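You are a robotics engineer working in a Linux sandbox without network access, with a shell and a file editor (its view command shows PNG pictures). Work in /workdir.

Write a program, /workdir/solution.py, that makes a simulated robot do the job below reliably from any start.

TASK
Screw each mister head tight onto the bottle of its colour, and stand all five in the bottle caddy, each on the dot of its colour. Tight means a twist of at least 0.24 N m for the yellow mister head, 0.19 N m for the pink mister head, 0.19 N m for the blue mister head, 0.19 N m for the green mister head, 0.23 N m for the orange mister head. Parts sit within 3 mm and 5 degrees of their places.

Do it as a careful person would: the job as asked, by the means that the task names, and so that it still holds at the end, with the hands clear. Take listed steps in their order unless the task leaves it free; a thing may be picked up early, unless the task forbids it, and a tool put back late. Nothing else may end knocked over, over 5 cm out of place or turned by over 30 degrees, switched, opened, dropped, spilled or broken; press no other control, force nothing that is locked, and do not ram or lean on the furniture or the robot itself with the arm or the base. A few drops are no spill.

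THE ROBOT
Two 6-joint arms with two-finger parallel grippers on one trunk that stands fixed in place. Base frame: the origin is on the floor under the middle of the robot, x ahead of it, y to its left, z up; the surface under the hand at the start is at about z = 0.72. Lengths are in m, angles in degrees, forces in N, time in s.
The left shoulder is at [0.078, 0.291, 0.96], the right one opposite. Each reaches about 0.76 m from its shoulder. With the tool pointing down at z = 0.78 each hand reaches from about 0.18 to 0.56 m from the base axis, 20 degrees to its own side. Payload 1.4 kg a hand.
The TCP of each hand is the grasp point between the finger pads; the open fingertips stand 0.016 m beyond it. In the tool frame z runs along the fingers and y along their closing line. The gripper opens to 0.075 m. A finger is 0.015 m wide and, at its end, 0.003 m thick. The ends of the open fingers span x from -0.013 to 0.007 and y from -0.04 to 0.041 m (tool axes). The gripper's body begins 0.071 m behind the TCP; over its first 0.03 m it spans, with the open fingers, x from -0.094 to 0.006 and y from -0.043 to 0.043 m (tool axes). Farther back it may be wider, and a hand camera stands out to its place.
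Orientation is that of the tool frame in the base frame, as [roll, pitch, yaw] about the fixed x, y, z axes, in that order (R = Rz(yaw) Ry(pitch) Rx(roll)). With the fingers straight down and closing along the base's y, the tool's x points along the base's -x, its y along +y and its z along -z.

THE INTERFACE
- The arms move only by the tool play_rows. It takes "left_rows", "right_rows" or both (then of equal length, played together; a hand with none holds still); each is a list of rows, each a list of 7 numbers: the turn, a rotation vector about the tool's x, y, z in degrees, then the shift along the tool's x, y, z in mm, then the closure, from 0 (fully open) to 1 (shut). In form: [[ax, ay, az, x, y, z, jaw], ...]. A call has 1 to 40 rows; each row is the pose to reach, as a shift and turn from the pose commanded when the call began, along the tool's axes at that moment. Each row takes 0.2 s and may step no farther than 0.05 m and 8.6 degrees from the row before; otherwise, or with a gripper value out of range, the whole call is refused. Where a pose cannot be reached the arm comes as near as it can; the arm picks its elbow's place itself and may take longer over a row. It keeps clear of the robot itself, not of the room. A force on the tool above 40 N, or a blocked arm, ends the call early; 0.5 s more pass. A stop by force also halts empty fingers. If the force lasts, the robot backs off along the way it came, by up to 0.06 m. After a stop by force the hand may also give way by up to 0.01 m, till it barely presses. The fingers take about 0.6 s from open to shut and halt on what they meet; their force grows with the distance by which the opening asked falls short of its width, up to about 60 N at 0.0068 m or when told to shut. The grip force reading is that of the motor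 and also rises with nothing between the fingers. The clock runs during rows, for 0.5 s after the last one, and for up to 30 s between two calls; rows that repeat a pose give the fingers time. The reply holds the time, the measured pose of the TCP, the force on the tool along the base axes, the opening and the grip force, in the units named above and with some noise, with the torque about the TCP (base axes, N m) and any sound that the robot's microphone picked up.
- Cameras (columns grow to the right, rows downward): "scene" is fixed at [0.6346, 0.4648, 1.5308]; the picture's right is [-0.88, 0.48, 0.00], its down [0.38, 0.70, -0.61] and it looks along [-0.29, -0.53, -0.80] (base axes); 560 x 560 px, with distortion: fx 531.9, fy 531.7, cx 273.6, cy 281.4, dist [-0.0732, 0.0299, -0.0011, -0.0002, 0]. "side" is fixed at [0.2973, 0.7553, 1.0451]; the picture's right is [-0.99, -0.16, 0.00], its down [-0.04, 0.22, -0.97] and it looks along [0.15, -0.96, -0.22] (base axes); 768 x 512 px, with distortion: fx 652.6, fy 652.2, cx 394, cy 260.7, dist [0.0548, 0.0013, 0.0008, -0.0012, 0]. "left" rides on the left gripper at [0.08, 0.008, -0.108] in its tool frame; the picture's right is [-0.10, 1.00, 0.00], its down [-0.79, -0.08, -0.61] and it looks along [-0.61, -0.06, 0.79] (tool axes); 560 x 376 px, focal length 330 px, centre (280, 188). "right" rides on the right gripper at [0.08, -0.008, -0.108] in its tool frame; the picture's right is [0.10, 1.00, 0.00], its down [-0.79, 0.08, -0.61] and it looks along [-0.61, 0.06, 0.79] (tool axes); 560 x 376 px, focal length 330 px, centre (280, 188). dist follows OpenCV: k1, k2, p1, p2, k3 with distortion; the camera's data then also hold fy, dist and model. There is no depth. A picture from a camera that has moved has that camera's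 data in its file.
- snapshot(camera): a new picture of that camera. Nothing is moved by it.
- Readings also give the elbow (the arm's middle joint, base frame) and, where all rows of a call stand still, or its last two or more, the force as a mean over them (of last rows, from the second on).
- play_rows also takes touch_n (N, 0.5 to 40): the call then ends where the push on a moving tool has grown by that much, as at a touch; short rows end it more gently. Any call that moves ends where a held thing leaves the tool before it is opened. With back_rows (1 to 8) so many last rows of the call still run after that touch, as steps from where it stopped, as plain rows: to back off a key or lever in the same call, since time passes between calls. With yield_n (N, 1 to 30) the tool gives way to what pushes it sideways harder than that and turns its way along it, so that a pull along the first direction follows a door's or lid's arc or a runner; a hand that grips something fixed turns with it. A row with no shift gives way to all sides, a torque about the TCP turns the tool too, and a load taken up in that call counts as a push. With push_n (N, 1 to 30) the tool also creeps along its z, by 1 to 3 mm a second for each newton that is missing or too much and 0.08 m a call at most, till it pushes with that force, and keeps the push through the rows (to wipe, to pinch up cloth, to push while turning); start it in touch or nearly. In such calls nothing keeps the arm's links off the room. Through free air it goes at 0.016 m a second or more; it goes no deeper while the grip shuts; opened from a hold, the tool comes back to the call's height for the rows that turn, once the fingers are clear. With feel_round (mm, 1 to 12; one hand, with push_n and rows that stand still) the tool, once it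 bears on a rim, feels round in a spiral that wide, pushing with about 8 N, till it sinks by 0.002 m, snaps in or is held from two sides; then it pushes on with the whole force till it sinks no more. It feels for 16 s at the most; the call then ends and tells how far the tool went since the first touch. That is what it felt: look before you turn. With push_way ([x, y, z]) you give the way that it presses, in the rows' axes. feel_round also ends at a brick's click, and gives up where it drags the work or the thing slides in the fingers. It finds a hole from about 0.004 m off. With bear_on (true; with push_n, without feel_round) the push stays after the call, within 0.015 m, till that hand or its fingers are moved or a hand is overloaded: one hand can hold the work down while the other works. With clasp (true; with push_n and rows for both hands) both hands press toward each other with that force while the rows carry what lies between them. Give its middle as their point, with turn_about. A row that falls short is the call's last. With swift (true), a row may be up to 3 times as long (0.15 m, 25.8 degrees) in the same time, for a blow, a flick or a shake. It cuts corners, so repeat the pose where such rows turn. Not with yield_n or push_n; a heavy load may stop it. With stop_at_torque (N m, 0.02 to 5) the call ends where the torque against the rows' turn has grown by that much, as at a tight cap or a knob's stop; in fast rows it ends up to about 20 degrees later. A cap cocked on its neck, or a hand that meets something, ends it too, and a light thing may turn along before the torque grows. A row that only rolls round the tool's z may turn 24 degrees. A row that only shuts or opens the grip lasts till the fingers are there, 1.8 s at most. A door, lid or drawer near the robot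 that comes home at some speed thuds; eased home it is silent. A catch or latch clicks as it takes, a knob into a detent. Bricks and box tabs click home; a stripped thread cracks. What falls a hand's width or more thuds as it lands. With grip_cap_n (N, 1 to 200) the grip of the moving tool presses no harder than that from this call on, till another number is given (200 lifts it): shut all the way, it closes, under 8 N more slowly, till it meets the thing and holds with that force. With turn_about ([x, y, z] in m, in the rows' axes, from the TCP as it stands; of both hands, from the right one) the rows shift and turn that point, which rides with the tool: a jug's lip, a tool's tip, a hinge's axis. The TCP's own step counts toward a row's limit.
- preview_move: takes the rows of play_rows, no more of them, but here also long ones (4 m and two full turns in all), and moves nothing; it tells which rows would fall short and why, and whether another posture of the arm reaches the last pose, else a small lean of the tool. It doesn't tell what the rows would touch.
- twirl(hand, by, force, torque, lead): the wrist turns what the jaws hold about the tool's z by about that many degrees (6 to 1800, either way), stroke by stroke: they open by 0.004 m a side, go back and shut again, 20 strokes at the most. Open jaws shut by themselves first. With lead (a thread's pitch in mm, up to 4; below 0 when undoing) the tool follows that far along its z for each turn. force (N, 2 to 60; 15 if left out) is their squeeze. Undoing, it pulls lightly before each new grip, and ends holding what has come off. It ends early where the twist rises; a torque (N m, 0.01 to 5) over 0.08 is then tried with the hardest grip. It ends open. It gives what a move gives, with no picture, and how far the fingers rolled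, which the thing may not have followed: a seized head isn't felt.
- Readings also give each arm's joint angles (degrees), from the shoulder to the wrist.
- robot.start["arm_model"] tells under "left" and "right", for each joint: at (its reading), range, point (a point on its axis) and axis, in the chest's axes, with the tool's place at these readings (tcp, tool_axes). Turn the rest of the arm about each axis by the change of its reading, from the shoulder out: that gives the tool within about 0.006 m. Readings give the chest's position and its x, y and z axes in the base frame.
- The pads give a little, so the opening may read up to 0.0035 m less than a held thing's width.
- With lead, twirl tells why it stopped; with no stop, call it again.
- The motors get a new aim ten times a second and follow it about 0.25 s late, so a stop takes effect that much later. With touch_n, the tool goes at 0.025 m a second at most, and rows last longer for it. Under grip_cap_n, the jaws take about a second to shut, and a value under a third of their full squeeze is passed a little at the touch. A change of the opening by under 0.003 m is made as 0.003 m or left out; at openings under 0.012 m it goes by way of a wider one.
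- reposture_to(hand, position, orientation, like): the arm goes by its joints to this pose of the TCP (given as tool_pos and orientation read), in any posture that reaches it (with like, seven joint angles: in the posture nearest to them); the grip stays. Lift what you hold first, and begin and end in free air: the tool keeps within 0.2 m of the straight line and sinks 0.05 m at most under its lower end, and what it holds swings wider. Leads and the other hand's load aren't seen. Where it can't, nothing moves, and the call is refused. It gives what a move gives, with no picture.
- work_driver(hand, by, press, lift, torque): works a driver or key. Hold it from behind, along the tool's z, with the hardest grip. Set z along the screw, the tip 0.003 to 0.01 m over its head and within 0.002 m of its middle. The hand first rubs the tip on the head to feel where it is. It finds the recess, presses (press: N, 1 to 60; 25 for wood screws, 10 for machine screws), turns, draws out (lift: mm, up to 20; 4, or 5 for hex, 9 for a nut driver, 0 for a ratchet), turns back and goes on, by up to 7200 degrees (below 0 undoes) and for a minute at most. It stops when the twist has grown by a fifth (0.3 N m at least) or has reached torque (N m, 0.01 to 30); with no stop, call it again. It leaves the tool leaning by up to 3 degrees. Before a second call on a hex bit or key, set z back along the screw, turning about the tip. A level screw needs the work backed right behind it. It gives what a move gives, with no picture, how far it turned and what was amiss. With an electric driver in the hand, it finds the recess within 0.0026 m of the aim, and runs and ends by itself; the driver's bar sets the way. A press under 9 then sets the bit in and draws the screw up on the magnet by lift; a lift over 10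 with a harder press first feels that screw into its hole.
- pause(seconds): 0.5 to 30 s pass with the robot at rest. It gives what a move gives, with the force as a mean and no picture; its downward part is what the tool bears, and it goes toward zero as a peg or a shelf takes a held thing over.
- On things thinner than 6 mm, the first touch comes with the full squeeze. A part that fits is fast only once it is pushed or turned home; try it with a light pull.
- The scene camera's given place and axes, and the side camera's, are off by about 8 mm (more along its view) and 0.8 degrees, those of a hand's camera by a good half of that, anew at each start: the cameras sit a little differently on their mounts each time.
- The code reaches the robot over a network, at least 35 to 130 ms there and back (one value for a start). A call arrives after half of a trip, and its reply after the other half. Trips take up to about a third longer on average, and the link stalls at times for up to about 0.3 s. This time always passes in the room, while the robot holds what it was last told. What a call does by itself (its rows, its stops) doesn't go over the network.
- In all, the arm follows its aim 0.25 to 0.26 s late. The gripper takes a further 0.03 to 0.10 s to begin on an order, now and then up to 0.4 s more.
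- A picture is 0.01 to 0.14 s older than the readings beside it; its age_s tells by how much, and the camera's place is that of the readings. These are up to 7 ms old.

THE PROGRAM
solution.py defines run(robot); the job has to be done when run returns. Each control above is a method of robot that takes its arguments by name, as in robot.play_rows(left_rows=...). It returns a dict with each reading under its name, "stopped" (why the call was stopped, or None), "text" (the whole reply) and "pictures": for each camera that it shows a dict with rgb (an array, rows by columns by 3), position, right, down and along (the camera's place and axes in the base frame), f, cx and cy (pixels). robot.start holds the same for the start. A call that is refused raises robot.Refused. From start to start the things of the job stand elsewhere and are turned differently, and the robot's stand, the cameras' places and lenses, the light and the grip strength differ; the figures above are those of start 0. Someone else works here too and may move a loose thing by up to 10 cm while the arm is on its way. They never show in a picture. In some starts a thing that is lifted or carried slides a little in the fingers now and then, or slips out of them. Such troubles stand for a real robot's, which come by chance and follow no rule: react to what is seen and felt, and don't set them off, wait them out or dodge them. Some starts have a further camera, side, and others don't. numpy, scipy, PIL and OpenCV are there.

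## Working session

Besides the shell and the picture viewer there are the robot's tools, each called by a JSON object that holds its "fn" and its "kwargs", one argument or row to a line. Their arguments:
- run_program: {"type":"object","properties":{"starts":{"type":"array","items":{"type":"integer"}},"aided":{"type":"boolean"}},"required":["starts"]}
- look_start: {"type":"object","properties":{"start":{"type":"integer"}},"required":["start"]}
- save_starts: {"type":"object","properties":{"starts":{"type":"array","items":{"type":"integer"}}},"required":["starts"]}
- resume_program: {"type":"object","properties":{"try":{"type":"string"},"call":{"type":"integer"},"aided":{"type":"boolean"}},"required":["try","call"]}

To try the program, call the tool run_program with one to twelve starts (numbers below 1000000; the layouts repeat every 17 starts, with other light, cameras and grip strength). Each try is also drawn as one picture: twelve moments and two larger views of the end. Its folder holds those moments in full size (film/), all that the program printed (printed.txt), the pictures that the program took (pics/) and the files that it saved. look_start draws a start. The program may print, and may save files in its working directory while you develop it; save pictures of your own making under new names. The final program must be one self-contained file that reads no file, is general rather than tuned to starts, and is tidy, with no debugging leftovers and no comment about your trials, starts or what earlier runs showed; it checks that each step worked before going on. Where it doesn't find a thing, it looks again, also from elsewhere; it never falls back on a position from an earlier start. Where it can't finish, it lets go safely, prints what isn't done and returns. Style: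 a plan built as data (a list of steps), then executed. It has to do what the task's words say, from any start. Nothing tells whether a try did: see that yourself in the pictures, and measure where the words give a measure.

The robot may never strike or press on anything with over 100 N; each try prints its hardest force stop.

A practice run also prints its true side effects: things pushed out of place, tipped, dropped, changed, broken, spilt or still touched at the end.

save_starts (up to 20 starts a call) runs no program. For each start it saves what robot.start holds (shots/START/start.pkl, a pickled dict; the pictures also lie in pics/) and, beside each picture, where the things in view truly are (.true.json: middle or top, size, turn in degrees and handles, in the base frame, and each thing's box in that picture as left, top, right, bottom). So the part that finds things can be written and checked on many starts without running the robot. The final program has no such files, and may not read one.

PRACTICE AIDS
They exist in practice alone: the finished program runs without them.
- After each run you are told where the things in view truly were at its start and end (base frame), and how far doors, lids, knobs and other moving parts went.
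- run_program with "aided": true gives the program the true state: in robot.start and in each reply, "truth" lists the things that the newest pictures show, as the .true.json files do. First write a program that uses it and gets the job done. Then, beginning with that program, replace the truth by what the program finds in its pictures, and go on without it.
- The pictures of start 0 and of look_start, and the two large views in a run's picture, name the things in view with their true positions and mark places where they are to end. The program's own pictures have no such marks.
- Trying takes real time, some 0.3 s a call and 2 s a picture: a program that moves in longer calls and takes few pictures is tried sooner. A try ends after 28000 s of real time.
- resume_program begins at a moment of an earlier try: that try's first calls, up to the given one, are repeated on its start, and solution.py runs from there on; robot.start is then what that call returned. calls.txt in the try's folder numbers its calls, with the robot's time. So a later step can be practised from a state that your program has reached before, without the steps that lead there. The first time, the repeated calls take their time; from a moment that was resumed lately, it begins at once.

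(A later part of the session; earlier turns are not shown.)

```bash
cd /workdir && cat src/c_*.py
```

```text
# ---------------------------------------------------------------- seeing

# Hue, its tolerance and the least saturation of each colour in a white-balanced picture.
HUES = {"yellow": (52, 10, 0.42), "pink": (329, 22, 0.22), "blue": (217, 22, 0.38), "green": (117, 35, 0.34),
        "orange": (18, 9, 0.45)}
WORK_AREA = np.array([[0.18, -0.4], [0.76, 0.42]])
CALIBRATION_SLACK = np.array([0.7, 0.7, 0.7, 3, 3, 3,                 # joint offsets,
                              0.004, 0.003, 0.005, 0.4, 0.4, 0.4,     # the camera's mount,
                              0.012, 0.004, 0.004, 0.5, 0.5, 0.1])    # the shoulder's seat
PLAY_SLACK = np.array([0.12, 0.12, 0.12, 0.15, 0.28, 0.15])           # of the joints, from picture to picture
MATCHED = 0.5

# Each point of the thing should appear on the line through its pixel that is square to its normal;
# `sought` is how many points of its outline were looked for.
Sighting = namedtuple("Sighting", "view thing points pixels normals spread sought")


def ramp(value, zero, one):
    return np.clip((value - zero) / (one - zero), 0, 1)


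def white_point(pictures):
    pixels = np.concatenate([rgb[::3, ::3].reshape(-1, 3) for rgb in pictures]).astype(np.float32)
    pixels = pixels[pixels.max(1) < 250]
    darkest = pixels.min(1)
    return np.median(pixels[darkest >= np.percentile(darkest, 93)], 0)


class View:
    """One picture of a hand camera, with the state of the arms when it was taken."""

    def __init__(self, arm, picture, other_arm):
        self.arm, self.rgb, self.focal = arm, picture["rgb"], picture["f"]
        self.size = np.array(self.rgb.shape[1::-1])
        self.middle = np.array([picture["cx"], picture["cy"]]) - 0.5
        self.joints = solve_joints(arm.side, camera_pose(picture) @ inv(arm.given_mount))
        self.play, self.opening = np.zeros(6), arm.opening
        self.other_balls = other_arm.balls(other_arm.joints(), loaded=False)
        self.update()

    def update(self):
        self.tool = self.arm.pose(self.joints + self.arm.offsets + self.play)
        self.camera = self.tool @ self.arm.mount
        self.to_camera, self.eye = inv(self.camera), self.camera[:3, 3]

    def image(self):
        return cv2.GaussianBlur(self.rgb.astype(np.float32), (0, 0), 0.7) / self.arm.white

    def maps(self):
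        """Rates each pixel for each colour."""
        hue, saturation, value = cv2.split(cv2.cvtColor(self.image, cv2.COLOR_RGB2HSV))
        hue -= 13 * (value - 0.6)    # shade makes the warm colours redder
        maps = {colour: ramp(abs(wrap(hue - middle)), 1.3 * width, 0.7 * width)
                * ramp(saturation, least - 0.12, least + 0.12) * ramp(value, 0.12, 0.25)
                for colour, (middle, width, least) in HUES.items()}
        return {**maps, "white": ramp(saturation, 0.4, 0.15) * ramp(value, 0.3, 0.5),
                "grey": ramp(saturation, 0.5, 0.25) * ramp(value, 0.7, 0.55)}

    def project(self, points):
        local = apply(self.to_camera, points)
        return local[:, :2] / np.maximum(local[:, 2:], 0.01) * self.focal + self.middle

    def rays(self, pixels):
        rays = np.c_[(pixels - self.middle) / self.focal, np.ones(len(pixels))] @ self.camera[:3, :3].T
        return rays / norm(rays, axis=1, keepdims=True)

    def on_plane(self, pixel, z):
        ray = self.rays(np.array([pixel]))[0]
        return self.eye + ray * (z - self.eye[2]) / min(ray[2], -0.05)

    def shows(self, part, pose):
        x, y, z = apply(self.to_camera @ pose, part.centre[None])[0]
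        return z > 0.03 and (np.abs([x, y]) - 1.5 * part.radius < z * self.size / 2 / self.focal).all()

    def fingers(self):
        return [(FINGER, self.tool @ np.diag([1, side, 1, 1]) @ shift(y=self.opening / 2)) for side in (1, -1)]

    def paint(self, canvas, part, pose, value, corner=(0, 0)):
        pixels = np.clip(self.project(apply(pose, part.points)) - corner, -4000, 4000)
        cv2.fillConvexPoly(canvas, cv2.convexHull((pixels * 8).round().astype(np.int32)), value, shift=3)

    def open_to(self, position, others=()):
        """The pixels where neither the robot nor the other things stand in front of that position."""
        mask, distance = np.ones(self.size[::-1], np.float32), norm(position - self.eye)
        parts = [(part, thing.pose) for thing in others for part in thing.shape.parts if not part.hollow]
        nearer = [(part, pose) for part, pose in parts
                  if self.shows(part, pose) and norm(apply(pose, part.centre[None]) - self.eye) < distance
                  and apply(pose, part.points)[:, 2].max() > position[2] - 0.01]
        for part, pose in self.fingers() + nearer:
            self.paint(mask, part, pose, 0)
        centres, radii = self.other_balls[:, :3], self.other_balls[:, 3]
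        for (x, y, z), radius in zip(apply(self.to_camera, centres), radii):
            if 0.03 < z and math.hypot(x, y, z) < distance:
                pixel = np.array([x, y]) / z * self.focal + self.middle
                cv2.circle(mask, pixel.round().astype(int).tolist(), int(1.1 * radius / z * self.focal), 0, -1)
        return mask

    def open_for(self, thing, things):
        """The pixels where the other things leave this one in view; anything may cover the caddy's dots."""
        position = thing.pose[:3, 3] - [0, 0, thing.kind == "caddy"]
        return self.open_to(position, [other for other in things if other is not thing])


def camera_pose(picture):
    axes = np.array([picture["right"], picture["down"], picture["along"]]).T
    return make_pose(picture["position"], Rotation.from_matrix(axes))


def cut(image, corner, size):
    """A window of the image, zero where it overhangs."""
    move = np.float32([[1, 0, -corner[0]], [0, 1, -corner[1]]])
    return cv2.warpAffine(image, move, tuple(size.tolist()), flags=cv2.INTER_NEAREST)


def match(view, shape, pose, hue, mask, reach, grain=1, known=False):
    """Slides a drawing of the shape over the picture, by up to `reach` pixels in steps of `grain`.

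    Returns the best score (0 to 1), the middle of the coloured parts and the pixel where it fits;
    the score is None where too little of them would be in view. A thing that is known to be about
    there may be told by its white silhouette when its colour is seen edge-on.
    """
    coloured = [part for part in shape.parts if part.colour == hue]
    point = np.mean([part.centre for part in coloured], 0)
    pixel = view.project(apply(pose, point[None]))[0]
    if not any(view.shows(part, pose) for part in coloured):
        return None, point, pixel
    drawn = np.vstack([part.points for part in shape.parts if part.colour in (hue, "white")])
    pixels = np.clip(view.project(apply(pose, drawn)), -100, view.size + 100)
    corner = pixels.min(0).astype(int) - 8
    size = pixels.max(0).astype(int) + 9 - corner
    drawing, eye_height = np.zeros(size[::-1], np.uint8), (inv(pose) @ view.camera)[2, 3]
    for part in sorted(shape.parts, key=lambda part: -abs(part.centre[2] - eye_height)):
        if part.colour in (hue, "white", None):
            view.paint(drawing, part, pose, {hue: 1, "white": 2, None: 0}[part.colour], corner)
    window, steps = cv2.dilate((drawing > 0).astype(np.uint8), np.ones((15, 15))), reach // grain
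    visible, colour, white = (cut(image, corner - steps * grain, size + 2 * steps * grain)[::grain, ::grain]
                              for image in (mask, view.maps[hue], view.maps["white"]))

    def overlap(image, stencil):
        return grain**2 * cv2.matchTemplate(image * visible, np.float32(stencil[::grain, ::grain]), cv2.TM_CCORR)

    expected, enough = overlap(1, drawing == 1), max(40, 0.4 * (drawing == 1).sum())
    score = 2 * overlap(colour, drawing == 1) / (expected + overlap(colour, window) + 1)
    score *= 0.3 + 0.7 * (overlap(white, drawing == 2) + 1) / (overlap(1, drawing == 2) + 1)
    score[expected < enough] = 0
    if known and (drawing == 1).sum() < 0.08 * (drawing == 2).sum():
        inside, around = (overlap(white, stencil) / (overlap(1, stencil) + 1)
                          for stencil in (drawing == 2, (window > 0) & (drawing == 0)))
        score = np.maximum(score, (inside - around) * (overlap(1, drawing == 2) > 0.5 * (drawing == 2).sum()))
    row, column = np.unravel_index(score.argmax(), score.shape)
    if score[row, column] < MATCHED and expected[steps, steps] < 1.5 * enough:
        return None, point, pixel
    return float(score[row, column]), point, pixel + grain * np.array([column - steps, row - steps])


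def candidates(view, thing, near=None):
    """Upright poses, with their scores, in which the thing would explain a patch of its colour."""
    patches = (view.maps[thing.colour] > 0.5).astype(np.uint8)
    _, _, stats, middles = cv2.connectedComponentsWithStats(cv2.dilate(patches, np.ones((3, 3))))
    z = TABLE + (COLLAR_IN_STAND if thing.kind == "head" else 0)
    anchor = next(part for part in thing.shape.parts if part.colour == thing.colour).centre[2]
    found = []
    for index in 1 + np.argsort(-stats[1:, cv2.CC_STAT_AREA])[:8]:
        seed = view.on_plane(middles[index], z + anchor)
        scale = view.focal / norm(seed - view.eye)
        inside = (WORK_AREA[0] < seed[:2]).all() and (seed[:2] < WORK_AREA[1]).all()
        if not inside or not 8e-5 < stats[index, cv2.CC_STAT_AREA] / scale**2 < 3e-3:
            continue
        reach = int(0.03 * scale) + 4
        white = cut(view.maps["white"], middles[index] - reach, np.full(2, 2 * reach)).mean()
        if white < 0.12 or near is not None and norm(seed[:2] - near) > 0.18:
            continue
        mask, xy = view.open_to(seed), seed[:2]
        yaws = [0] if thing.kind == "bottle" else range(0, 360, 24)
        for grain in (1 + reach // 18, 1 + reach // 40):
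            tries = [(match(view, thing.shape, standing(xy, yaw, z), thing.colour, mask, reach, grain), yaw)
                     for yaw in yaws]
            (score, point, pixel), yaw = max(tries, key=lambda entry: entry[0][0] or 0)
            if (score or 0) < 0.4:
                break
            xy = view.on_plane(pixel, z + point[2])[:2] - apply(turn(Z, yaw), point[None])[0, :2]
            yaws, reach = [0] if thing.kind == "bottle" else yaw + np.arange(-8, 9, 8), 6
        else:
            found.append((score, standing(xy, yaw, z)))
    return found


def caddy_candidate(view):
    """The best fit of the caddy's grid to the coloured dots: score, pose and the cell of each colour."""
    grain, hues = 0.004, list(TIGHT)
    xs, ys = (np.arange(low, high, grain) for low, high in WORK_AREA.T)
    ground = np.stack(np.broadcast_arrays(xs[:, None], ys, TABLE + CADDY_FLOOR), -1)
    pixels = view.project(ground.reshape(-1, 3)).reshape(len(xs), len(ys), 2).astype(np.float32)
    radius = np.hypot(*np.mgrid[-8:9, -8:9]) * grain
    disc, ring = radius < 0.021, (radius > 0.025) & (radius < 0.033)
    kernel = np.float32(disc / disc.sum() - ring / ring.sum())
    dots = np.array([cv2.filter2D(cv2.remap(view.maps[hue], pixels, None, cv2.INTER_LINEAR), -1, kernel)
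                     for hue in hues])
    dots = np.pad(np.sqrt(np.maximum(dots, 0)), ((0, 0), (20, 20), (20, 20)))
    best = (-1, None, None)
    for yaw in range(-180, 0, 3):
        offsets = (np.array(CELLS) @ turn(Z, yaw)[:2, :2].T / grain).round().astype(int) + 20
        layers = np.array([dots[:, i:i + len(xs), j:j + len(ys)] for i, j in offsets])
        score = layers.max(0).mean(0)
        i, j = np.unravel_index(score.argmax(), score.shape)
        cells = {hue: CELLS[k] for hue, k in zip(hues, layers[:, :, i, j].argmax(0))}
        if score[i, j] > best[0] and len(set(cells.values())) == len(hues):
            best = (score[i, j], standing((xs[i], ys[j]), yaw), cells)
    return best


def colour_sightings(view, things, fitted, reach):
    """Where the coloured parts of the fitted things appear, within reach pixels of where they are expected."""
    sightings = []
    for thing in fitted:
        mask = view.open_for(thing, things)
        for hue in thing.hues:
            score, point, pixel = match(view, thing.shape, thing.pose, hue, mask, reach, 1 + reach // 20, known=True)
            if (score or 0) > MATCHED:
                sightings.append(Sighting(view, thing, np.array([point] * 2), np.array([pixel] * 2), np.eye(2), 2, 0))
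    return sightings


def part_outline(view, part, pose):
    """Points every few pixels round the part's silhouette: on the part, in the picture, and the normals."""
    world = apply(pose, part.points)
    pixels, depth = view.project(world), apply(view.to_camera, world)[:, 2]
    a = cv2.convexHull(pixels.astype(np.float32), returnPoints=False).ravel()
    b = np.roll(a, -1)
    sides = pixels[b] - pixels[a]
    lengths = norm(sides, axis=1)
    ends = np.cumsum(lengths)
    along = np.arange(2, ends[-1] if depth.min() > 0.02 else 0, 4)
    i = np.searchsorted(ends, along)
    a, b, t = a[i], b[i], (along - ends[i]) / lengths[i] + 1
    t = (t * depth[a] / (t * depth[a] + (1 - t) * depth[b]))[:, None]
    points = part.points[a] * (1 - t) + part.points[b] * t
    spots, normals = view.project(apply(pose, points)), sides[i, ::-1] * [1, -1] / lengths[i, None]
    normals *= np.sign(((spots - pixels.mean(0)) * normals).sum(1))[:, None]
    usable = ((spots > 4) & (spots < view.size - 5)).all(1) & ~(part.hollow & (points[:, 2] < part.centre[2]))
    return np.c_[points, spots, normals][usable]


def find_edges(view, colour, pixels, normals, reach):
    """How far along each normal the colour really ends, and whether a clear edge was found."""
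    offsets = np.arange(-reach - 4, reach + 4.01, 0.5)
    probes = (pixels[:, None] + normals[:, None] * offsets[:, None]).astype(np.float32)
    profile, rgb = (cv2.remap(image, probes, None, cv2.INTER_LINEAR, borderMode=cv2.BORDER_REPLICATE)
                    for image in (view.maps[colour], view.image))
    drop = cv2.filter2D(profile, -1, np.float32([[0.2] * 5 + [0] * 3 + [-0.2] * 5]))
    contrast = norm(np.roll(rgb, -2, 1) - np.roll(rgb, 2, 1), axis=2)
    rows = np.arange(len(pixels))
    k = (drop * (1 - 0.25 * abs(offsets) / reach) * (abs(offsets) <= reach)).argmax(1)
    clear = drop[rows, k] > 0.45
    nearby = np.clip(k[:, None] + np.arange(-3, 4), 3, len(offsets) - 4)
    k = nearby[rows, contrast[rows[:, None], nearby].argmax(1)]
    before, peak, after = (contrast[rows, k + d] for d in (-1, 0, 1))
    fraction = 0.25 * (before - after) / np.minimum(before - 2 * peak + after, -1e-6)
    return offsets[k] + fraction, clear & (peak >= before) & (peak >= after)


def edge_sightings(view, things, fitted, reach):
    """Where the visible outlines of the fitted things appear; all things may hide them."""
    entries = [(part, thing.pose, thing) for thing in things for part in thing.shape.parts
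               if view.shows(part, thing.pose)] + [(part, pose, None) for part, pose in view.fingers()]
    outlines = {k: part_outline(view, part, pose) for k, (part, pose, thing) in enumerate(entries)
                if thing in fitted and part.colour}
    if not sum(map(len, outlines.values())):
        return []
    own = np.concatenate([np.full(len(outline), k) for k, outline in outlines.items()])
    points, pixels, normals = np.split(np.vstack(list(outlines.values())), [3, 5], axis=1)
    distance = np.concatenate([norm(apply(entries[k][1], outline[:, :3]) - view.eye, axis=1)
                               for k, outline in outlines.items()])
    rays = view.rays(np.vstack([pixels + side * normals for side in (-1.5, 1, 3)]))
    depths = [part.depth((inv(pose) @ view.camera)[:3, 3], rays @ pose[:3, :3]) for part, pose, _ in entries]
    towards = view.other_balls[:, :3] - view.eye
    ahead = rays @ towards.T
    hit = (ahead > 0) & ((towards**2).sum(1) - ahead**2 < view.other_balls[:, 3] ** 2)
    depths = np.array(depths + [np.where(hit, ahead, 9.0).min(1)])
    first, depth = depths.argmin(0).reshape(3, -1), depths.min(0).reshape(3, -1)
    colours = np.array([part.colour or "" for part, _, _ in entries] + [""])
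    owners = np.array([id(thing) for _, _, thing in entries] + [0])
    hollow = np.array([part.hollow for part, _, _ in entries])
    usable = np.where(hollow[own], (owners[first[0]] == owners[own]) | (depth[0] > distance), first[0] == own)
    usable &= ((colours[first[1:]] != colours[own]) & (depth[1:] > distance - 0.004)).all(0)
    sought = Counter(owners[own[usable]])
    for colour in np.unique(colours[own[usable]]):
        chosen = np.nonzero(usable & (colours[own] == colour))[0]
        offset, usable[chosen] = find_edges(view, colour, pixels[chosen], normals[chosen], reach)
        pixels[chosen] += normals[chosen] * offset[:, None]
    groups = [(thing, usable & (owners[own] == id(thing))) for thing in fitted]
    return [Sighting(view, thing, points[group], pixels[group], normals[group], 1.5, sought[id(thing)])
            for thing, group in groups if group.sum() >= 8]


def camera_slopes(view):
    """The camera's step for a unit change of each number of its arm's calibration."""
    tools = view.arm.pose(view.joints + view.arm.offsets + view.play + 0.01 * np.eye(6))
    by_joints = step_between(view.camera, tools @ view.arm.mount).T / 0.01
    by_seat = np.eye(6)
    by_seat[:3, 3:] = np.radians(np.cross(np.eye(3), view.eye - view.arm.shoulder[:3, 3])).T
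    return np.c_[by_joints, np.kron(np.eye(2), view.tool[:3, :3]), by_seat]


def sighted(sightings):
    """The things in the sightings, and the caddy if one of them stands in that."""
    return list(dict.fromkeys(thing for sighting in sightings
                              for thing in (sighting.thing, sighting.thing.support) if thing))


def adjust(sightings, believed, tolerance, calibrate):
    """One robust least-squares step on the things' poses, the views' play and, if asked, the calibration."""
    views = list(dict.fromkeys(sighting.view for sighting in sightings))
    things = sighted(sightings)
    arms = list(dict.fromkeys(view.arm for view in views)) if calibrate else []
    priors = ([(view, view.play, PLAY_SLACK) for view in views]
              + [(thing, step_between(believed[thing], thing.pose), thing.slack) for thing in things]
              + [(arm, arm.calibration, CALIBRATION_SLACK) for arm in arms])
    if not priors:
        return
    owners, values, slacks = zip(*priors)
    ends = np.cumsum([len(slack) for slack in slacks])
    span = {owner: slice(end - len(slack), end) for owner, slack, end in zip(owners, slacks, ends)}
    scale = np.concatenate(slacks)
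    normal, gradient = np.eye(len(scale)), np.concatenate(values) / scale
    slopes, terms = {view: camera_slopes(view) for view in views}, []
    for view, thing, points, pixels, normals, spread, _ in sightings:
        world = apply(thing.pose, points)
        local = apply(view.to_camera, world)
        error = ((view.project(world) - pixels) * normals).sum(1)
        pull = np.c_[normals, -(normals * local[:, :2]).sum(1) / local[:, 2]] * view.focal / local[:, 2:]
        pull = pull @ view.camera[:3, :3].T
        by_camera = -np.c_[pull, np.radians(np.cross(world - view.eye, pull))] @ slopes[view]
        rows = np.zeros((len(error), len(scale)))
        rows[:, span[thing]] = np.c_[pull, np.radians(np.cross(world - thing.pose[:3, 3], pull))]
        rows[:, span[view]] = by_camera[:, :6]
        if calibrate:
            rows[:, span[view.arm]] = by_camera
        terms.append((rows * scale, error, spread))
    for thing in filter(lambda thing: thing.support, things):    # it keeps its place in the caddy, counted in mm
        lever, rows = thing.support.pose[:3, :3] @ thing.berth[:3, 3], np.zeros((2, len(scale)))
        rows[:, span[thing]] = np.eye(2, 6)
        rows[:, span[thing.support]] = -np.c_[np.eye(2, 3), np.radians(np.cross(lever, np.eye(2, 3)))]
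        terms.append((1000 * rows * scale, 1000 * (thing.xy - thing.support.xy - lever[:2]), 0.4))
    for rows, error, spread in terms:
        weight = 1 / (1 + (error / tolerance) ** 2) / spread**2
        normal += rows.T @ (rows * weight[:, None])
        gradient += rows.T @ (error * weight)
    step = -np.linalg.solve(normal, gradient) * scale
    for arm in arms:
        arm.calibrate(arm.calibration + step[span[arm]])
    for thing in things:
        thing.pose = moved(thing.pose, step[span[thing]])
    for view in views:
        view.play = view.play + step[span[view]]


def fit(views, things, reaches, hiding=(), calibrate=False, least_edges=20):
    """Fits the things to the views, by colour first and then by outline; returns those that were seen well."""
    believed, present = {thing: thing.pose for thing in things}, [*things, *hiding]

    def settle(sightings, tolerances):
        for tolerance in tolerances:
            adjust(sightings, believed, tolerance, calibrate)
            for view in views:
                view.update()

    for reach in reaches:
        sightings = [sighting for view in views for sighting in colour_sightings(view, present, things, reach)]
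        settle(sightings, (reach, reach / 3, 3))
    fitted = sighted(sightings)
    for reach in (7, 5, 3, 3):
        sightings = [sighting for view in views for sighting in edge_sightings(view, present, fitted, reach)]
        settle(sightings, (reach / 2, reach / 3))
    edges, sought = Counter(), Counter()
    for view, thing, points, pixels, normals, _, count in sightings:
        sought[thing] += count
        edges[thing] += (abs(((view.project(apply(thing.pose, points)) - pixels) * normals).sum(1)) < 1.2).sum()
    seen = {thing for thing in fitted if edges[thing] >= max(least_edges, 0.45 * sought[thing])}
    seen |= {support for support, count in Counter(thing.support for thing in seen).items() if support and count > 1}
    for thing in sorted(set(things) - seen, key=lambda thing: bool(thing.support)):
        thing.pose = thing.support.pose @ thing.berth if thing.support else believed[thing]
    return seen


def colour_spots(views, thing, others):
    """Up to three places where the views agree on a patch of the thing's colour that no other thing explains."""
    axes = [np.arange(low, high, 0.008) for low, high in (WORK_AREA - [[0.04, 0], [0.08, 0]]).T]
    points = np.stack(np.meshgrid(*axes, TABLE + np.arange(0.015, 0.11, 0.015)), -1).reshape(-1, 3)
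    votes = -2 * norm(points[:, :2] - thing.xy, axis=1)
    for view in views:
        unexplained = np.ones(view.size[::-1], np.float32)
        for other in others:
            for part in other.shape.parts:
                if part.colour == thing.colour and view.shows(part, other.pose):
                    view.paint(unexplained, part, other.pose, 0)
        unexplained = cv2.erode(unexplained, np.ones((9, 9)))
        patches = cv2.GaussianBlur(view.maps[thing.colour] * unexplained, (0, 0), 11)
        vote = (ramp(patches, 0, 0.2) - 0.3) * view.open_to(view.eye + [0, 0, 1])
        pixels = view.project(points).round().astype(int)
        inside = ((pixels >= 0) & (pixels < view.size)).all(1)
        votes[inside] += vote[pixels[inside, 1], pixels[inside, 0]]
    spots = []
    while len(spots) < 3 and votes.max() > 0:
        spots.append(points[votes.argmax()])
        votes[norm(points[:, :2] - spots[-1][:2], axis=1) < 0.06] = 0
    return spots


def recognise(views, thing, spot, others):
    """The pose, however it lies, in which the thing best explains the views of this spot, and its score."""
    masks = [view.open_to(spot, others) for view in views]
    centres = [part.centre for part in thing.shape.parts if part.colour == thing.colour]
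    middle, rings = np.mean(centres, 0), [centre for centre in centres if norm(centre[:2]) < 0.001]

    def rate(pose, reach):
        """Moves the pose to where the views' best matches cross."""
        point, scores, normal, pull = apply(pose, middle[None])[0], [], 0.01 * np.eye(3), np.zeros(3)
        for view, mask in zip(views, masks):
            score, _, pixel = match(view, thing.shape, pose, thing.colour, mask, reach, 1 + reach // 8)
            scores.append(0.35 if score is None else score)
            ray = view.rays(pixel[None])[0]
            across = (score or 0) ** 2 * (np.eye(3) - np.outer(ray, ray))
            normal, pull = normal + across, pull + across @ (view.eye - point)
        pose = shift(*np.linalg.solve(normal, pull)) @ pose
        sunk = max(0, TABLE - 0.008 - min(apply(pose, part.points)[:, 2].min() for part in thing.shape.parts))
        return np.mean(scores) - 10 * sunk, pose

    def best(poses, reach, count):
        return [pose for _, pose in sorted((rate(pose, reach) for pose in poses), key=lambda r: -r[0])[:count]]

    steps = np.arange(70) + 0.5
    slants = turn(Z, 137.5 * steps) @ turn(Y, np.degrees(np.arccos(1 - steps / 35)))
    turns = (slants[:, None] @ turn(Z, [0] if thing.kind == "bottle" else np.arange(0, 360, 30))).reshape(-1, 4, 4)
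    nudges = shift(*middle) @ np.vstack([turn(axis, [-9, 9]) for axis in (X, Y, Z)] + [[np.eye(4)]]) @ shift(*-middle)
    results, guesses = [], np.vstack([shift(*spot) @ turns @ shift(*-ring) for ring in rings])
    for pose in best(best(guesses, 30, 40), 6, 5):
        for _ in range(3):
            pose = best(pose @ nudges, 6, 1)[0]
        trial = Thing(thing.kind, thing.colour, thing.shape, pose, FALLEN)
        seen = all(trial in fit(views, [trial], (6,), hiding=others) for _ in range(2))
        results.append((rate(trial.pose, 1)[0] - 0.15 * (not seen), trial.pose))
    return max(results, key=lambda result: result[0])
```

```bash
cd /workdir && cat src/d_*.py src/e_*.py
```

```text
# ---------------------------------------------------------------- moving

OPEN = 0.075
ROW_SHIFT, ROW_TURN, ROWS_PER_CALL = 0.03, 7.5, 22
AWKWARD, TOO_COSTLY = 2, 6
ARMS_APART = 0.012    # the robot itself keeps its arms about this far from each other
SIGHT_LINE = np.linspace([0, 0, -0.06, 0.03], [0, 0, -0.2, 0.01], 8)


def count_rows(poses, stride, degrees=ROW_TURN):
    """How many rows of at most this stride a smooth path through the poses needs."""
    steps = step_between(poses[:-1], poses[1:])
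    longest = np.maximum(norm(steps[:, :3], axis=1) / stride, norm(steps[:, 3:], axis=1) / degrees).max()
    return max(1, math.ceil(longest * len(steps)))


def straining(margin):
    """A cost that is 1 at a joint's limit."""
    return np.exp(np.minimum(-margin / 4, 5))


def crowding(gap):
    """A cost that is 1 at a touch."""
    return np.exp(np.minimum(-gap / 0.004, 5))


class Arm:
    """One arm with its hand and camera. Its poses and joint angles are true ones, not readings."""

    def __init__(self, world, name):
        self.world, self.name, self.side = world, name, 1 if name == "left" else -1
        self.given_mount = inv(self.read_pose()) @ camera_pose(world.reply["pictures"][name])
        self.shoulder, self.white = shift(0.06, 0.3 * self.side, 0.96), None
        self.calibrate(np.zeros(len(CALIBRATION_SLACK)))
        self.jaw = float(np.clip(1 - self.opening / OPEN, 0, 1))
        self.load = self.grip = self.how = None    # the thing held, the tool's pose in its frame, the grasp
        self.home = shift(0.25, 0.4 * self.side, 0.98) @ pointing(0)

    def calibrate(self, calibration):
        self.calibration, self.offsets = calibration, calibration[:6]
        self.mount = moved(self.given_mount, calibration[6:12])
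        self.seat = moved(self.shoulder, calibration[12:]) @ inv(self.shoulder)

    def reading(self, key):
        return np.array(self.world.reply[f"{self.name}_{key}"])

    def read_pose(self):
        return make_pose(self.reading("tool_pos"), Rotation.from_euler("xyz", self.reading("orientation"), True))

    @property
    def other(self):
        return self.world.right if self.side == 1 else self.world.left

    @property
    def opening(self):
        return float(self.reading("gripper_width"))

    def joints(self, tool=None):
        if tool is None:
            return solve_joints(self.side, self.read_pose()) + self.offsets
        return solve_joints(self.side, inv(self.seat) @ tool)

    def pose(self, joints=None):
        return self.seat @ link_poses(self.side, self.joints() if joints is None else joints)[-1]

    def margin(self, joints):
        """How far the readings are from the ends of their ranges, or the joints themselves from their stops."""
        return np.minimum(joint_margin(joints - self.offsets),
                          joint_margin(solve_joints(self.side, self.pose(joints))) + 2)

    def balls(self, joints, opening=None, loaded=True):
        """Balls (centre and radius) round the hand, the links and the load."""
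        *links, tool = link_poses(self.side, joints)
        groups = [(tool, hand_balls(self.opening if opening is None else opening)), *zip(links, LINK_BALLS)]
        if loaded and self.load:
            groups.append((tool @ inv(self.grip), self.load.shape.balls))
        return np.concatenate([placed_balls(self.seat @ pose, balls) for pose, balls in groups], -2)

    def clearance(self, joints):
        """The least gap between the arm with its load and everything else."""
        balls = self.balls(joints)
        return np.minimum(self.world.room_for(balls), self.apart(balls, self.other.joints()))

    def apart(self, balls, other_joints):
        return ball_distance(balls, self.other.balls(other_joints)) - ARMS_APART

    def strain(self, tools, opening, ignore):
        """What the tool poses cost, for being near the joints' limits and near things."""
        joints = self.joints(tools)
        cost = straining(self.margin(joints))
        within = cost < 3
        cost[within] += crowding(self.world.room_for(self.balls(joints[within], opening, loaded=False), ignore))
        return cost

    def play(self, poses, hold=0, **options):
        """Leads the tool through the poses, a row each; returns why it was stopped, or None."""
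        readings = link_poses(self.side, self.joints(poses) - self.offsets)[-1]
        chunks = np.array_split(readings, math.ceil(len(readings) / ROWS_PER_CALL))
        for chunk in chunks:
            steps = step_between(np.eye(4), inv(self.read_pose()) @ chunk)
            lead_in = count_rows(np.array([self.read_pose(), chunk[0]]), ROW_SHIFT, 8.4)
            steps = np.vstack([np.linspace(0, steps[0], lead_in + 1)[1:-1], steps])
            rows = np.c_[steps[:, 3:], 1000 * steps[:, :3], np.full(len(steps), self.jaw)].tolist()
            rows += rows[-1:] * hold * (chunk is chunks[-1])
            stopped = self.world.call("play_rows", **{f"{self.name}_rows": rows}, **options)
            if stopped:
                return stopped
        return None

    def follow(self, poses, hold=0, **options):
        stopped = self.play(poses, hold, **options)
        if stopped:
            raise Trouble(f"the {self.name} arm was stopped: {stopped}")
        if "would meet the other arm" in self.world.reply["text"]:
            raise Trouble(f"the {self.name} arm found the other one in its way")

    def line(self, *goals, stride=0.015, **options):
        """Straight moves from goal to goal; rows are `stride` apart at most."""
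        if self.margin(self.joints(np.array(goals))).min() < -6:
            raise Trouble(f"the {self.name} arm cannot reach that far")
        poses = []
        for start, goal in itertools.pairwise([self.pose(), *goals]):
            step, count = step_between(start, goal), count_rows(np.array([start, goal]), stride)
            poses += [moved(start, step * (i + 1) / count) for i in range(count)]
        self.follow(np.array(poses), 1, **options)

    def settle(self, goal, tolerance=0.0012):
        """Takes out what sag and friction leave of a move."""
        for _ in range(5):
            error = step_between(self.pose(), goal)
            if norm(error[:2]) < tolerance and abs(error[2]) < 0.0015 and norm(error[3:]) < 1.2:
                return
            self.line(goal, stride=0.004)

    def turn_about(self, axis, degrees, feed=0.0, **options):
        """Turns the tool about the z of the pose `axis` and moves it along that by `feed`."""
        shares = np.linspace(0, 1, math.ceil(abs(degrees) / ROW_TURN) + 1)[1:]
        screw = turn(Z, degrees * shares) @ shift(z=feed * shares)
        return self.play(axis @ screw @ inv(axis) @ self.pose(), **options)

    def routes(self, goal):
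        """Ways to the goal as lists of joint angles, the plainest first."""
        start, first, last = self.pose(), self.joints(), self.joints(goal)
        yield [first, last]
        for height in (0.86, 0.9, 0.94, 0.98, 1.01):
            leave, arrive = (self.joints(shift(z=max(0, height - pose[2, 3])) @ pose) for pose in (start, goal))
            yield from ([first, leave, last], [first, arrive, last], [first, leave, arrive, last])
        dice = np.random.default_rng(0)
        for spread in np.linspace(5, 45, 380):
            detour = spread * dice.normal([0, -0.5, -0.5, 0, 0, 0], 0.8, (2, 6))    # shoulder and elbow tend to lift
            yield [first, first + (last - first) * 0.2 + detour[0], last + (first - last) * 0.2 + detour[1], last]

    def way_to(self, goal, tries=400):
        """The first route that keeps clear of the things, the trunk and the other arm, or one that nearly does."""
        ends = np.array([self.joints(), self.joints(goal)])
        gaps, least_margin = self.clearance(ends), min(1, *self.margin(ends)) - 0.5
        best, best_lack = None, -0.008
        for route in itertools.islice(self.routes(goal), tries if self.margin(ends[1]) > -6 else 0):
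            path = np.vstack([np.linspace(a, b, 2 + int(abs(b - a).max() / 3)) for a, b in itertools.pairwise(route)])
            poses = self.pose(path)
            if self.margin(self.joints(poses)).min() < least_margin:
                continue
            walked = np.r_[0, np.cumsum(norm(np.diff(poses[:, :3, 3], axis=0), axis=1))]
            wanted = np.minimum(0.02, np.minimum(gaps[0] + 0.1 * walked, gaps[1] + 0.1 * (walked[-1] - walked)))
            lack = (self.clearance(path) - wanted).min()
            if lack > best_lack:
                best, best_lack = route, lack
            if lack > -0.001:
                break
        return best

    def travel(self, goal):
        """A move through free air."""
        route = self.way_to(goal)
        if route is None:
            raise Trouble(f"the {self.name} arm finds no free way")
        legs = [np.linspace(a, b, 1 + count_rows(self.pose(np.linspace(a, b, 12)), ROW_SHIFT))[1:]
                for a, b in itertools.pairwise(route) if abs(b - a).max() > 0.05]
        if legs:
            self.follow(self.pose(np.vstack(legs)), 1)

    def park(self):
        if norm(step_between(self.pose(), self.home) / ([0.02] * 3 + [8] * 3)) > 1:
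            self.travel(self.home)

    def open(self, opening=OPEN):
        self.jaw = 1 - opening / OPEN
        if abs(self.opening - opening) > 0.002:
            self.world.call("play_rows", **{f"{self.name}_rows": [[0] * 6 + [self.jaw]]})

    def shut(self, force):
        self.jaw = 1.0
        self.world.call("play_rows", **{f"{self.name}_rows": [[0] * 6 + [1.0]] * 2}, grip_cap_n=force)

    def hold(self, thing, how):
        self.load, self.grip, self.how = thing, inv(thing.pose) @ self.pose(), how
        thing.holder, thing.support, thing.slack = self, None, IN_HAND

    def release(self):
        thing, self.load, self.grip = self.load, None, None
        thing.holder, thing.fallen = None, tilt_of(thing.pose) > 45
        thing.slack = PERCHED if thing.kind == "head" or thing.fallen else ON_TABLE
        return thing

    def view(self):
        picture = self.world.robot.snapshot(camera=self.name)["pictures"][self.name]
        return View(self, picture, self.other)

    def watch(self, point, tried, ignore=(), passing=()):
        """Goes where the camera sees the point well, if it can, and tells whether it did.

        The view is from another side than the directions in `tried` and is added to them.
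        It leaves room for the other hand to come to the poses `passing`.
        """
        heading, slant, roll, distance = (a.ravel() for a in np.meshgrid(
            np.arange(-180, 180, 15), (20, 32, 44, 56, 68), (-50, -25, 0, 25, 50), (0.2, 0.25, 0.3, 0.36)))
        sights = shift(*point) @ pointing(heading, slant)
        tools = sights @ shift(z=-distance) @ turn(Z, roll) @ turn(Y, 22) @ shift(*-self.mount[:3, 3])
        joints = self.joints(tools)
        cost = straining(self.margin(joints)) + 3 * distance + abs(slant - 48) / 100
        cost += abs(joints - self.joints(self.home))[:, 0] / 200
        for direction in tried:
            cost += np.maximum(sights[:, :3, 2] @ direction, 0) ** 4
        best = np.argsort(cost)[:900]
        line = placed_balls(sights[best], SIGHT_LINE)
        free = np.minimum(ball_distance(line, self.other.balls(self.other.joints(), loaded=False)),
                          self.world.room_for(line, ignore))
        gap = self.clearance(joints[best])
        for pose in passing:
            gap = np.minimum(gap, self.apart(self.balls(joints[best]), self.other.joints(pose)))
        cost[best] += crowding((gap - 0.015) / 3) - 25 * np.minimum(free, 0) + TOO_COSTLY * (gap < 0.01)
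        for k in best[np.argsort(cost[best])][:30]:
            if cost[k] < TOO_COSTLY and self.way_to(tools[k], 16):
                self.travel(tools[k])
                print("   watch", self.name, cost[k].round(2), heading[k], slant[k], roll[k], distance[k])
                tried.append(sights[k, :3, 2])
                return True
        return False


# ---------------------------------------------------------------- knowing where things are

# Tool poses (x, y, z, heading, pitch, roll) that cover the table and turn every joint far enough to calibrate it.
SCAN = {"left": [(0.27, 0.34, 0.98, -110, -10, 5), (0.35, 0.21, 0.98, -65, 5, 15), (0.32, -0.01, 1.03, -135, -25, 30),
                 (0.40, -0.05, 0.97, -85, 30, -10), (0.30, -0.04, 1.00, 50, -10, -5),
                 (0.38, 0.05, 0.99, 50, -25, -25), (0.43, 0.18, 0.95, 90, 10, -5), (0.36, 0.18, 0.98, 0, 15, 0)],
        "right": [(0.28, -0.19, 0.96, -30, -15, 15), (0.38, -0.14, 0.95, -10, 35, -30), (0.31, 0.03, 0.96, 5, 10, 30),
                  (0.44, -0.09, 0.95, 50, 5, -15), (0.39, 0.00, 0.99, 110, 5, -15), (0.45, -0.07, 0.96, 120, 5, -10),
                  (0.30, -0.18, 0.96, 100, -25, -30)]}
SCAN_OFFSETS = ((0, 0, 0), (0.05, 0, -0.01), (-0.04, 0, 0.02))
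UNEXPLORED = [0.55, 0, 0.79, 0.4, 0.6, 0.08, 0.01]


class World:
    """The robot, its latest readings and what is known of the things on the table."""

    def __init__(self, robot):
        self.robot, self.reply = robot, robot.start
        self.left, self.right = Arm(self, "left"), Arm(self, "right")
        self.arms, self.fixed_blocks = (self.left, self.right), TRUNK
        self.things, self.cells, self.area = {}, {}, []    # area: the corners of where the things were set out
        self.lost = [Thing(kind, colour, shape(colour), standing(WORK_AREA.mean(0)), slack) for colour in TIGHT
                     for kind, shape, slack in (("bottle", bottle_shape, ON_TABLE), ("head", head_shape, PERCHED))]
        self.scan_offsets = itertools.cycle(SCAN_OFFSETS)

    def the(self, kind, colour=None):
        if (kind, colour) not in self.things:
            raise Trouble(f"the {kind} has not been found")
        return self.things[kind, colour]

    def add(self, thing):
        self.things[thing.key] = thing
        self.lost = [other for other in self.lost if other is not thing]
        return thing

    def exchange(self, old, new):
        self.things = {thing.key: thing for thing in [*self.things.values(), *new] if thing not in old}

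    def lose(self, thing, why="is not where it was"):
        """Forgets where the thing is, and returns the trouble to raise for that."""
        self.lost.append(self.things.pop(thing.key))
        thing.support = None
        return Trouble(f"{thing} {why}")

    def seated(self, colour):
        """Whether the head of that colour sits on its bottle's neck."""
        offset = (inv(self.the("bottle", colour).pose) @ self.the("head", colour).pose)[:3, 3]
        return norm(offset[:2]) < 0.006 and abs(offset[2] - COLLAR_TIGHT) < 0.009

    def call(self, control, **arguments):
        """Runs a control, keeps its readings and returns why it was stopped, or None."""
        try:
            self.reply = getattr(self.robot, control)(**arguments)
        except self.robot.Refused as refusal:
            raise Trouble(f"a move was refused: {refusal}") from refusal
        for arm in filter(lambda arm: arm.load, self.arms):
            arm.load.pose = arm.pose() @ inv(arm.grip)
            if arm.opening < arm.how.width / 2:
                raise self.lose(arm.release(), f"slipped out of the {arm.name} hand")
        return self.reply["stopped"]

    def room_beside(self, balls, ignore=()):
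        """The least gap between sets of balls (..., n, 4) and the things that stand still."""
        centres = balls[..., :3]
        distance = block_distance(self.fixed_blocks, centres)
        for thing in self.things.values():
            if thing not in ignore and not thing.holder:
                local = apply(inv(thing.pose), centres)
                near = norm(local, axis=-1) < 0.24
                distance[near] = np.minimum(distance[near], block_distance(thing.shape.blocks, local[near]))
        return (distance - balls[..., 3]).min(-1, initial=1)

    def room_for(self, balls, ignore=()):
        """The same with the table, which counts as rising where unknown things may stand: behind and beside."""
        x, y, z, radius = np.moveaxis(balls, -1, 0)
        known = np.array([*(self.area or WORK_AREA), *(thing.xy for thing in self.things.values() if not thing.holder)])
        beyond = np.maximum(x - known[:, 0].max(), np.maximum(y - known[:, 1].max(), known[:, 1].min() - y))
        height = z - radius - TABLE - np.clip(beyond - 0.06, 0, 0.13)
        return np.minimum(height.min(-1, initial=1), self.room_beside(balls, ignore))

    @contextlib.contextmanager
    def keeping_out_of(self, block):
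        self.fixed_blocks = np.vstack([TRUNK, block])
        try:
            yield
        finally:
            self.fixed_blocks = TRUNK

    def free_arms(self):
        return [arm for arm in self.arms if not arm.load]

    def scan(self):
        """Pictures of the whole table by the free hands, each time from slightly other places."""
        views, offset = [], next(self.scan_offsets)
        with self.keeping_out_of(UNEXPLORED):
            for arm in self.free_arms():
                arm.other.park()
                arm.open()
                for *position, heading, pitch, roll in SCAN[arm.name]:
                    pose = shift(*np.add(position, offset)) @ pointing(heading, pitch) @ turn(X, -roll)
                    if arm.margin(arm.joints(pose)) > 3 and arm.way_to(pose):
                        arm.travel(pose)
                        views.append(arm.view())
                if arm.white is None:
                    arm.white = white_point([view.rgb for view in views if view.arm is arm])
        return views

    def survey(self):
        """Finds the things as they were set out, and calibrates both arms and their cameras."""
        views = []
        for _ in SCAN_OFFSETS:
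            views += self.scan()
            self.discover(views)
            seen = fit(views, list(self.things.values()), (60, 24, 8), calibrate=True)
            for thing in set(self.things.values()) - seen:
                self.lose(thing)
            self.lost = [thing for thing in self.lost if thing.kind != "caddy"]
            if not self.lost and ("caddy", None) in self.things:
                break
        places = [thing.xy for thing in (self.the("caddy"), *self.things.values())]
        self.area = [np.min(places, 0) - 0.005, np.max(places, 0)]
        posts = np.array([thing.xy for thing in self.things.values() if thing.kind == "head"])
        if len(posts):
            self.add(Thing("stand", None, stand_shape(posts - posts.mean(0)), standing(posts.mean(0))))

    def discover(self, views):
        """Adds each missing thing, upright, where most of the views agree on it."""
        if ("caddy", None) not in self.things:
            score, pose, self.cells = max((caddy_candidate(view) for view in views), key=lambda c: c[0])
            if score > MATCHED:
                self.add(Thing("caddy", None, caddy_shape(self.cells), pose))
        for thing in self.lost:
            found = [c for view in views for c in candidates(view, thing) if c[0] > MATCHED]
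            if found:
                scores, poses = (np.array(column) for column in zip(*found))
                agree = norm(poses[:, None, :2, 3] - poses[:, :2, 3], axis=2) < 0.04
                agree &= abs(wrap(yaw_of(poses)[:, None] - yaw_of(poses))) < 40
                thing.pose = poses[(agree @ (scores - 0.45) ** 2 + 0.1 * scores).argmax()]
                self.add(thing)

    def look(self, *arms, wanted=()):
        """Takes a picture with each arm and returns the things seen in them.

        Those that are wanted or held are brought up to date, others only where they have been moved.
        """
        views, things = [arm.view() for arm in arms], list(self.things.values())
        before = {thing: thing.pose for thing in things}
        seen = fit(views, things, (28, 8))
        missed = [thing for thing in things if thing not in seen and thing.colour
                  and not (thing.holder or thing.support or thing.fallen)
                  and (thing in wanted or thing.kind != "head" and any(self.in_plain_view(v, thing) for v in views))]
        if [thing for thing in missed if self.find_again(views, thing)]:
            seen |= fit(views, things, (14, 6), least_edges=45)
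        displaced = {thing for thing in seen if norm(thing.xy - before[thing][:2, 3]) > 0.015}
        updated = {thing for thing in seen if thing.holder or thing in wanted or thing in displaced}
        for thing in things:
            if thing not in updated and thing.support not in updated:
                thing.pose = before[thing]
        for thing in displaced & set(wanted):
            if thing.kind == "head" and not (thing.holder or thing.fallen):
                self.follow_stand(thing, before[thing])
        for arm in self.arms:
            if arm.load in seen:
                arm.grip = inv(arm.load.pose) @ arm.pose()
        return seen

    def follow_stand(self, head, old_pose):
        """A head found upright away from its post has gone there with the stand and the heads still in it."""
        stand = self.the("stand")

        def on_post(pose):
            return block_distance(stand.shape.blocks, (inv(stand.pose) @ pose)[:3, 3]) < 0

        if on_post(old_pose) and not on_post(head.pose):
            others = [thing for thing in self.things.values()
                      if thing.kind == "head" and not thing.holder and on_post(thing.pose)]
            for thing in [stand, *others]:
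                thing.pose = shift(*head.xy - old_pose[:2, 3]) @ thing.pose

    def in_plain_view(self, view, thing):
        mask = view.open_for(thing, self.things.values())
        return match(view, thing.shape, thing.pose, thing.colour, mask, 0)[0] is not None

    @staticmethod
    def find_again(views, thing):
        """Searches the views for a thing that stands elsewhere, and moves it there if it is found."""
        found = [c for view in views for c in candidates(view, thing, near=thing.xy)]
        score, pose = max(found, key=lambda c: c[0], default=(0, None))
        if score > 0.62:
            thing.pose = pose
        return score > 0.62

    def viewpoints(self, point, ignore=()):
        """Takes the free hands to four views of the point, one after the other, and yields the arm each time."""
        tried, arms = [], sorted(self.free_arms(), key=lambda arm: -arm.side * point[1])
        for arm in (arm for arm in arms for _ in range(4 // len(arms))):
            arm.other.park()
            arm.open()
            if arm.watch(point, tried, ignore):
                yield arm

    def search(self, thing, *along):
        """Looks for a thing, and others along with it, from several sides."""
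        for arm in self.viewpoints(thing.pose[:3, 3] + [0, 0, 0.03], [thing]):
            if self.look(arm, wanted=[thing, *along]) >= {thing, *along}:
                return
        raise self.lose(thing)

    def locate(self, thing):
        """Finds a lost thing anywhere on the table, however it lies."""
        for arm in self.arms:
            arm.park()
        views, others = self.scan(), list(self.things.values())
        if thing.kind == "caddy":
            group = [thing, *(other for other in others if other.support)]
            if thing in fit(views, group, (130, 60, 24, 8), hiding=set(others) - set(group)):
                return self.add(thing)
        for spot in colour_spots(views, thing, others) if thing.colour else ():
            with self.keeping_out_of([*spot, 0.07, 0.07, 0.04, 0.07]):
                views = [arm.view() for arm in self.viewpoints(spot)]
            for closer in colour_spots(views, Thing(*thing.key, thing.shape, shift(*spot)), others)[:1]:
                score, pose = recognise(views, thing, closer, others)
                print("   recognise", thing, score, pose[:3, 3], tilt_of(pose))
                if score > 0.55:
                    thing.pose, thing.slack, thing.fallen = pose, PERCHED, tilt_of(pose) > 12
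                    return self.add(thing)
        raise Trouble(f"{thing} was not found")
```

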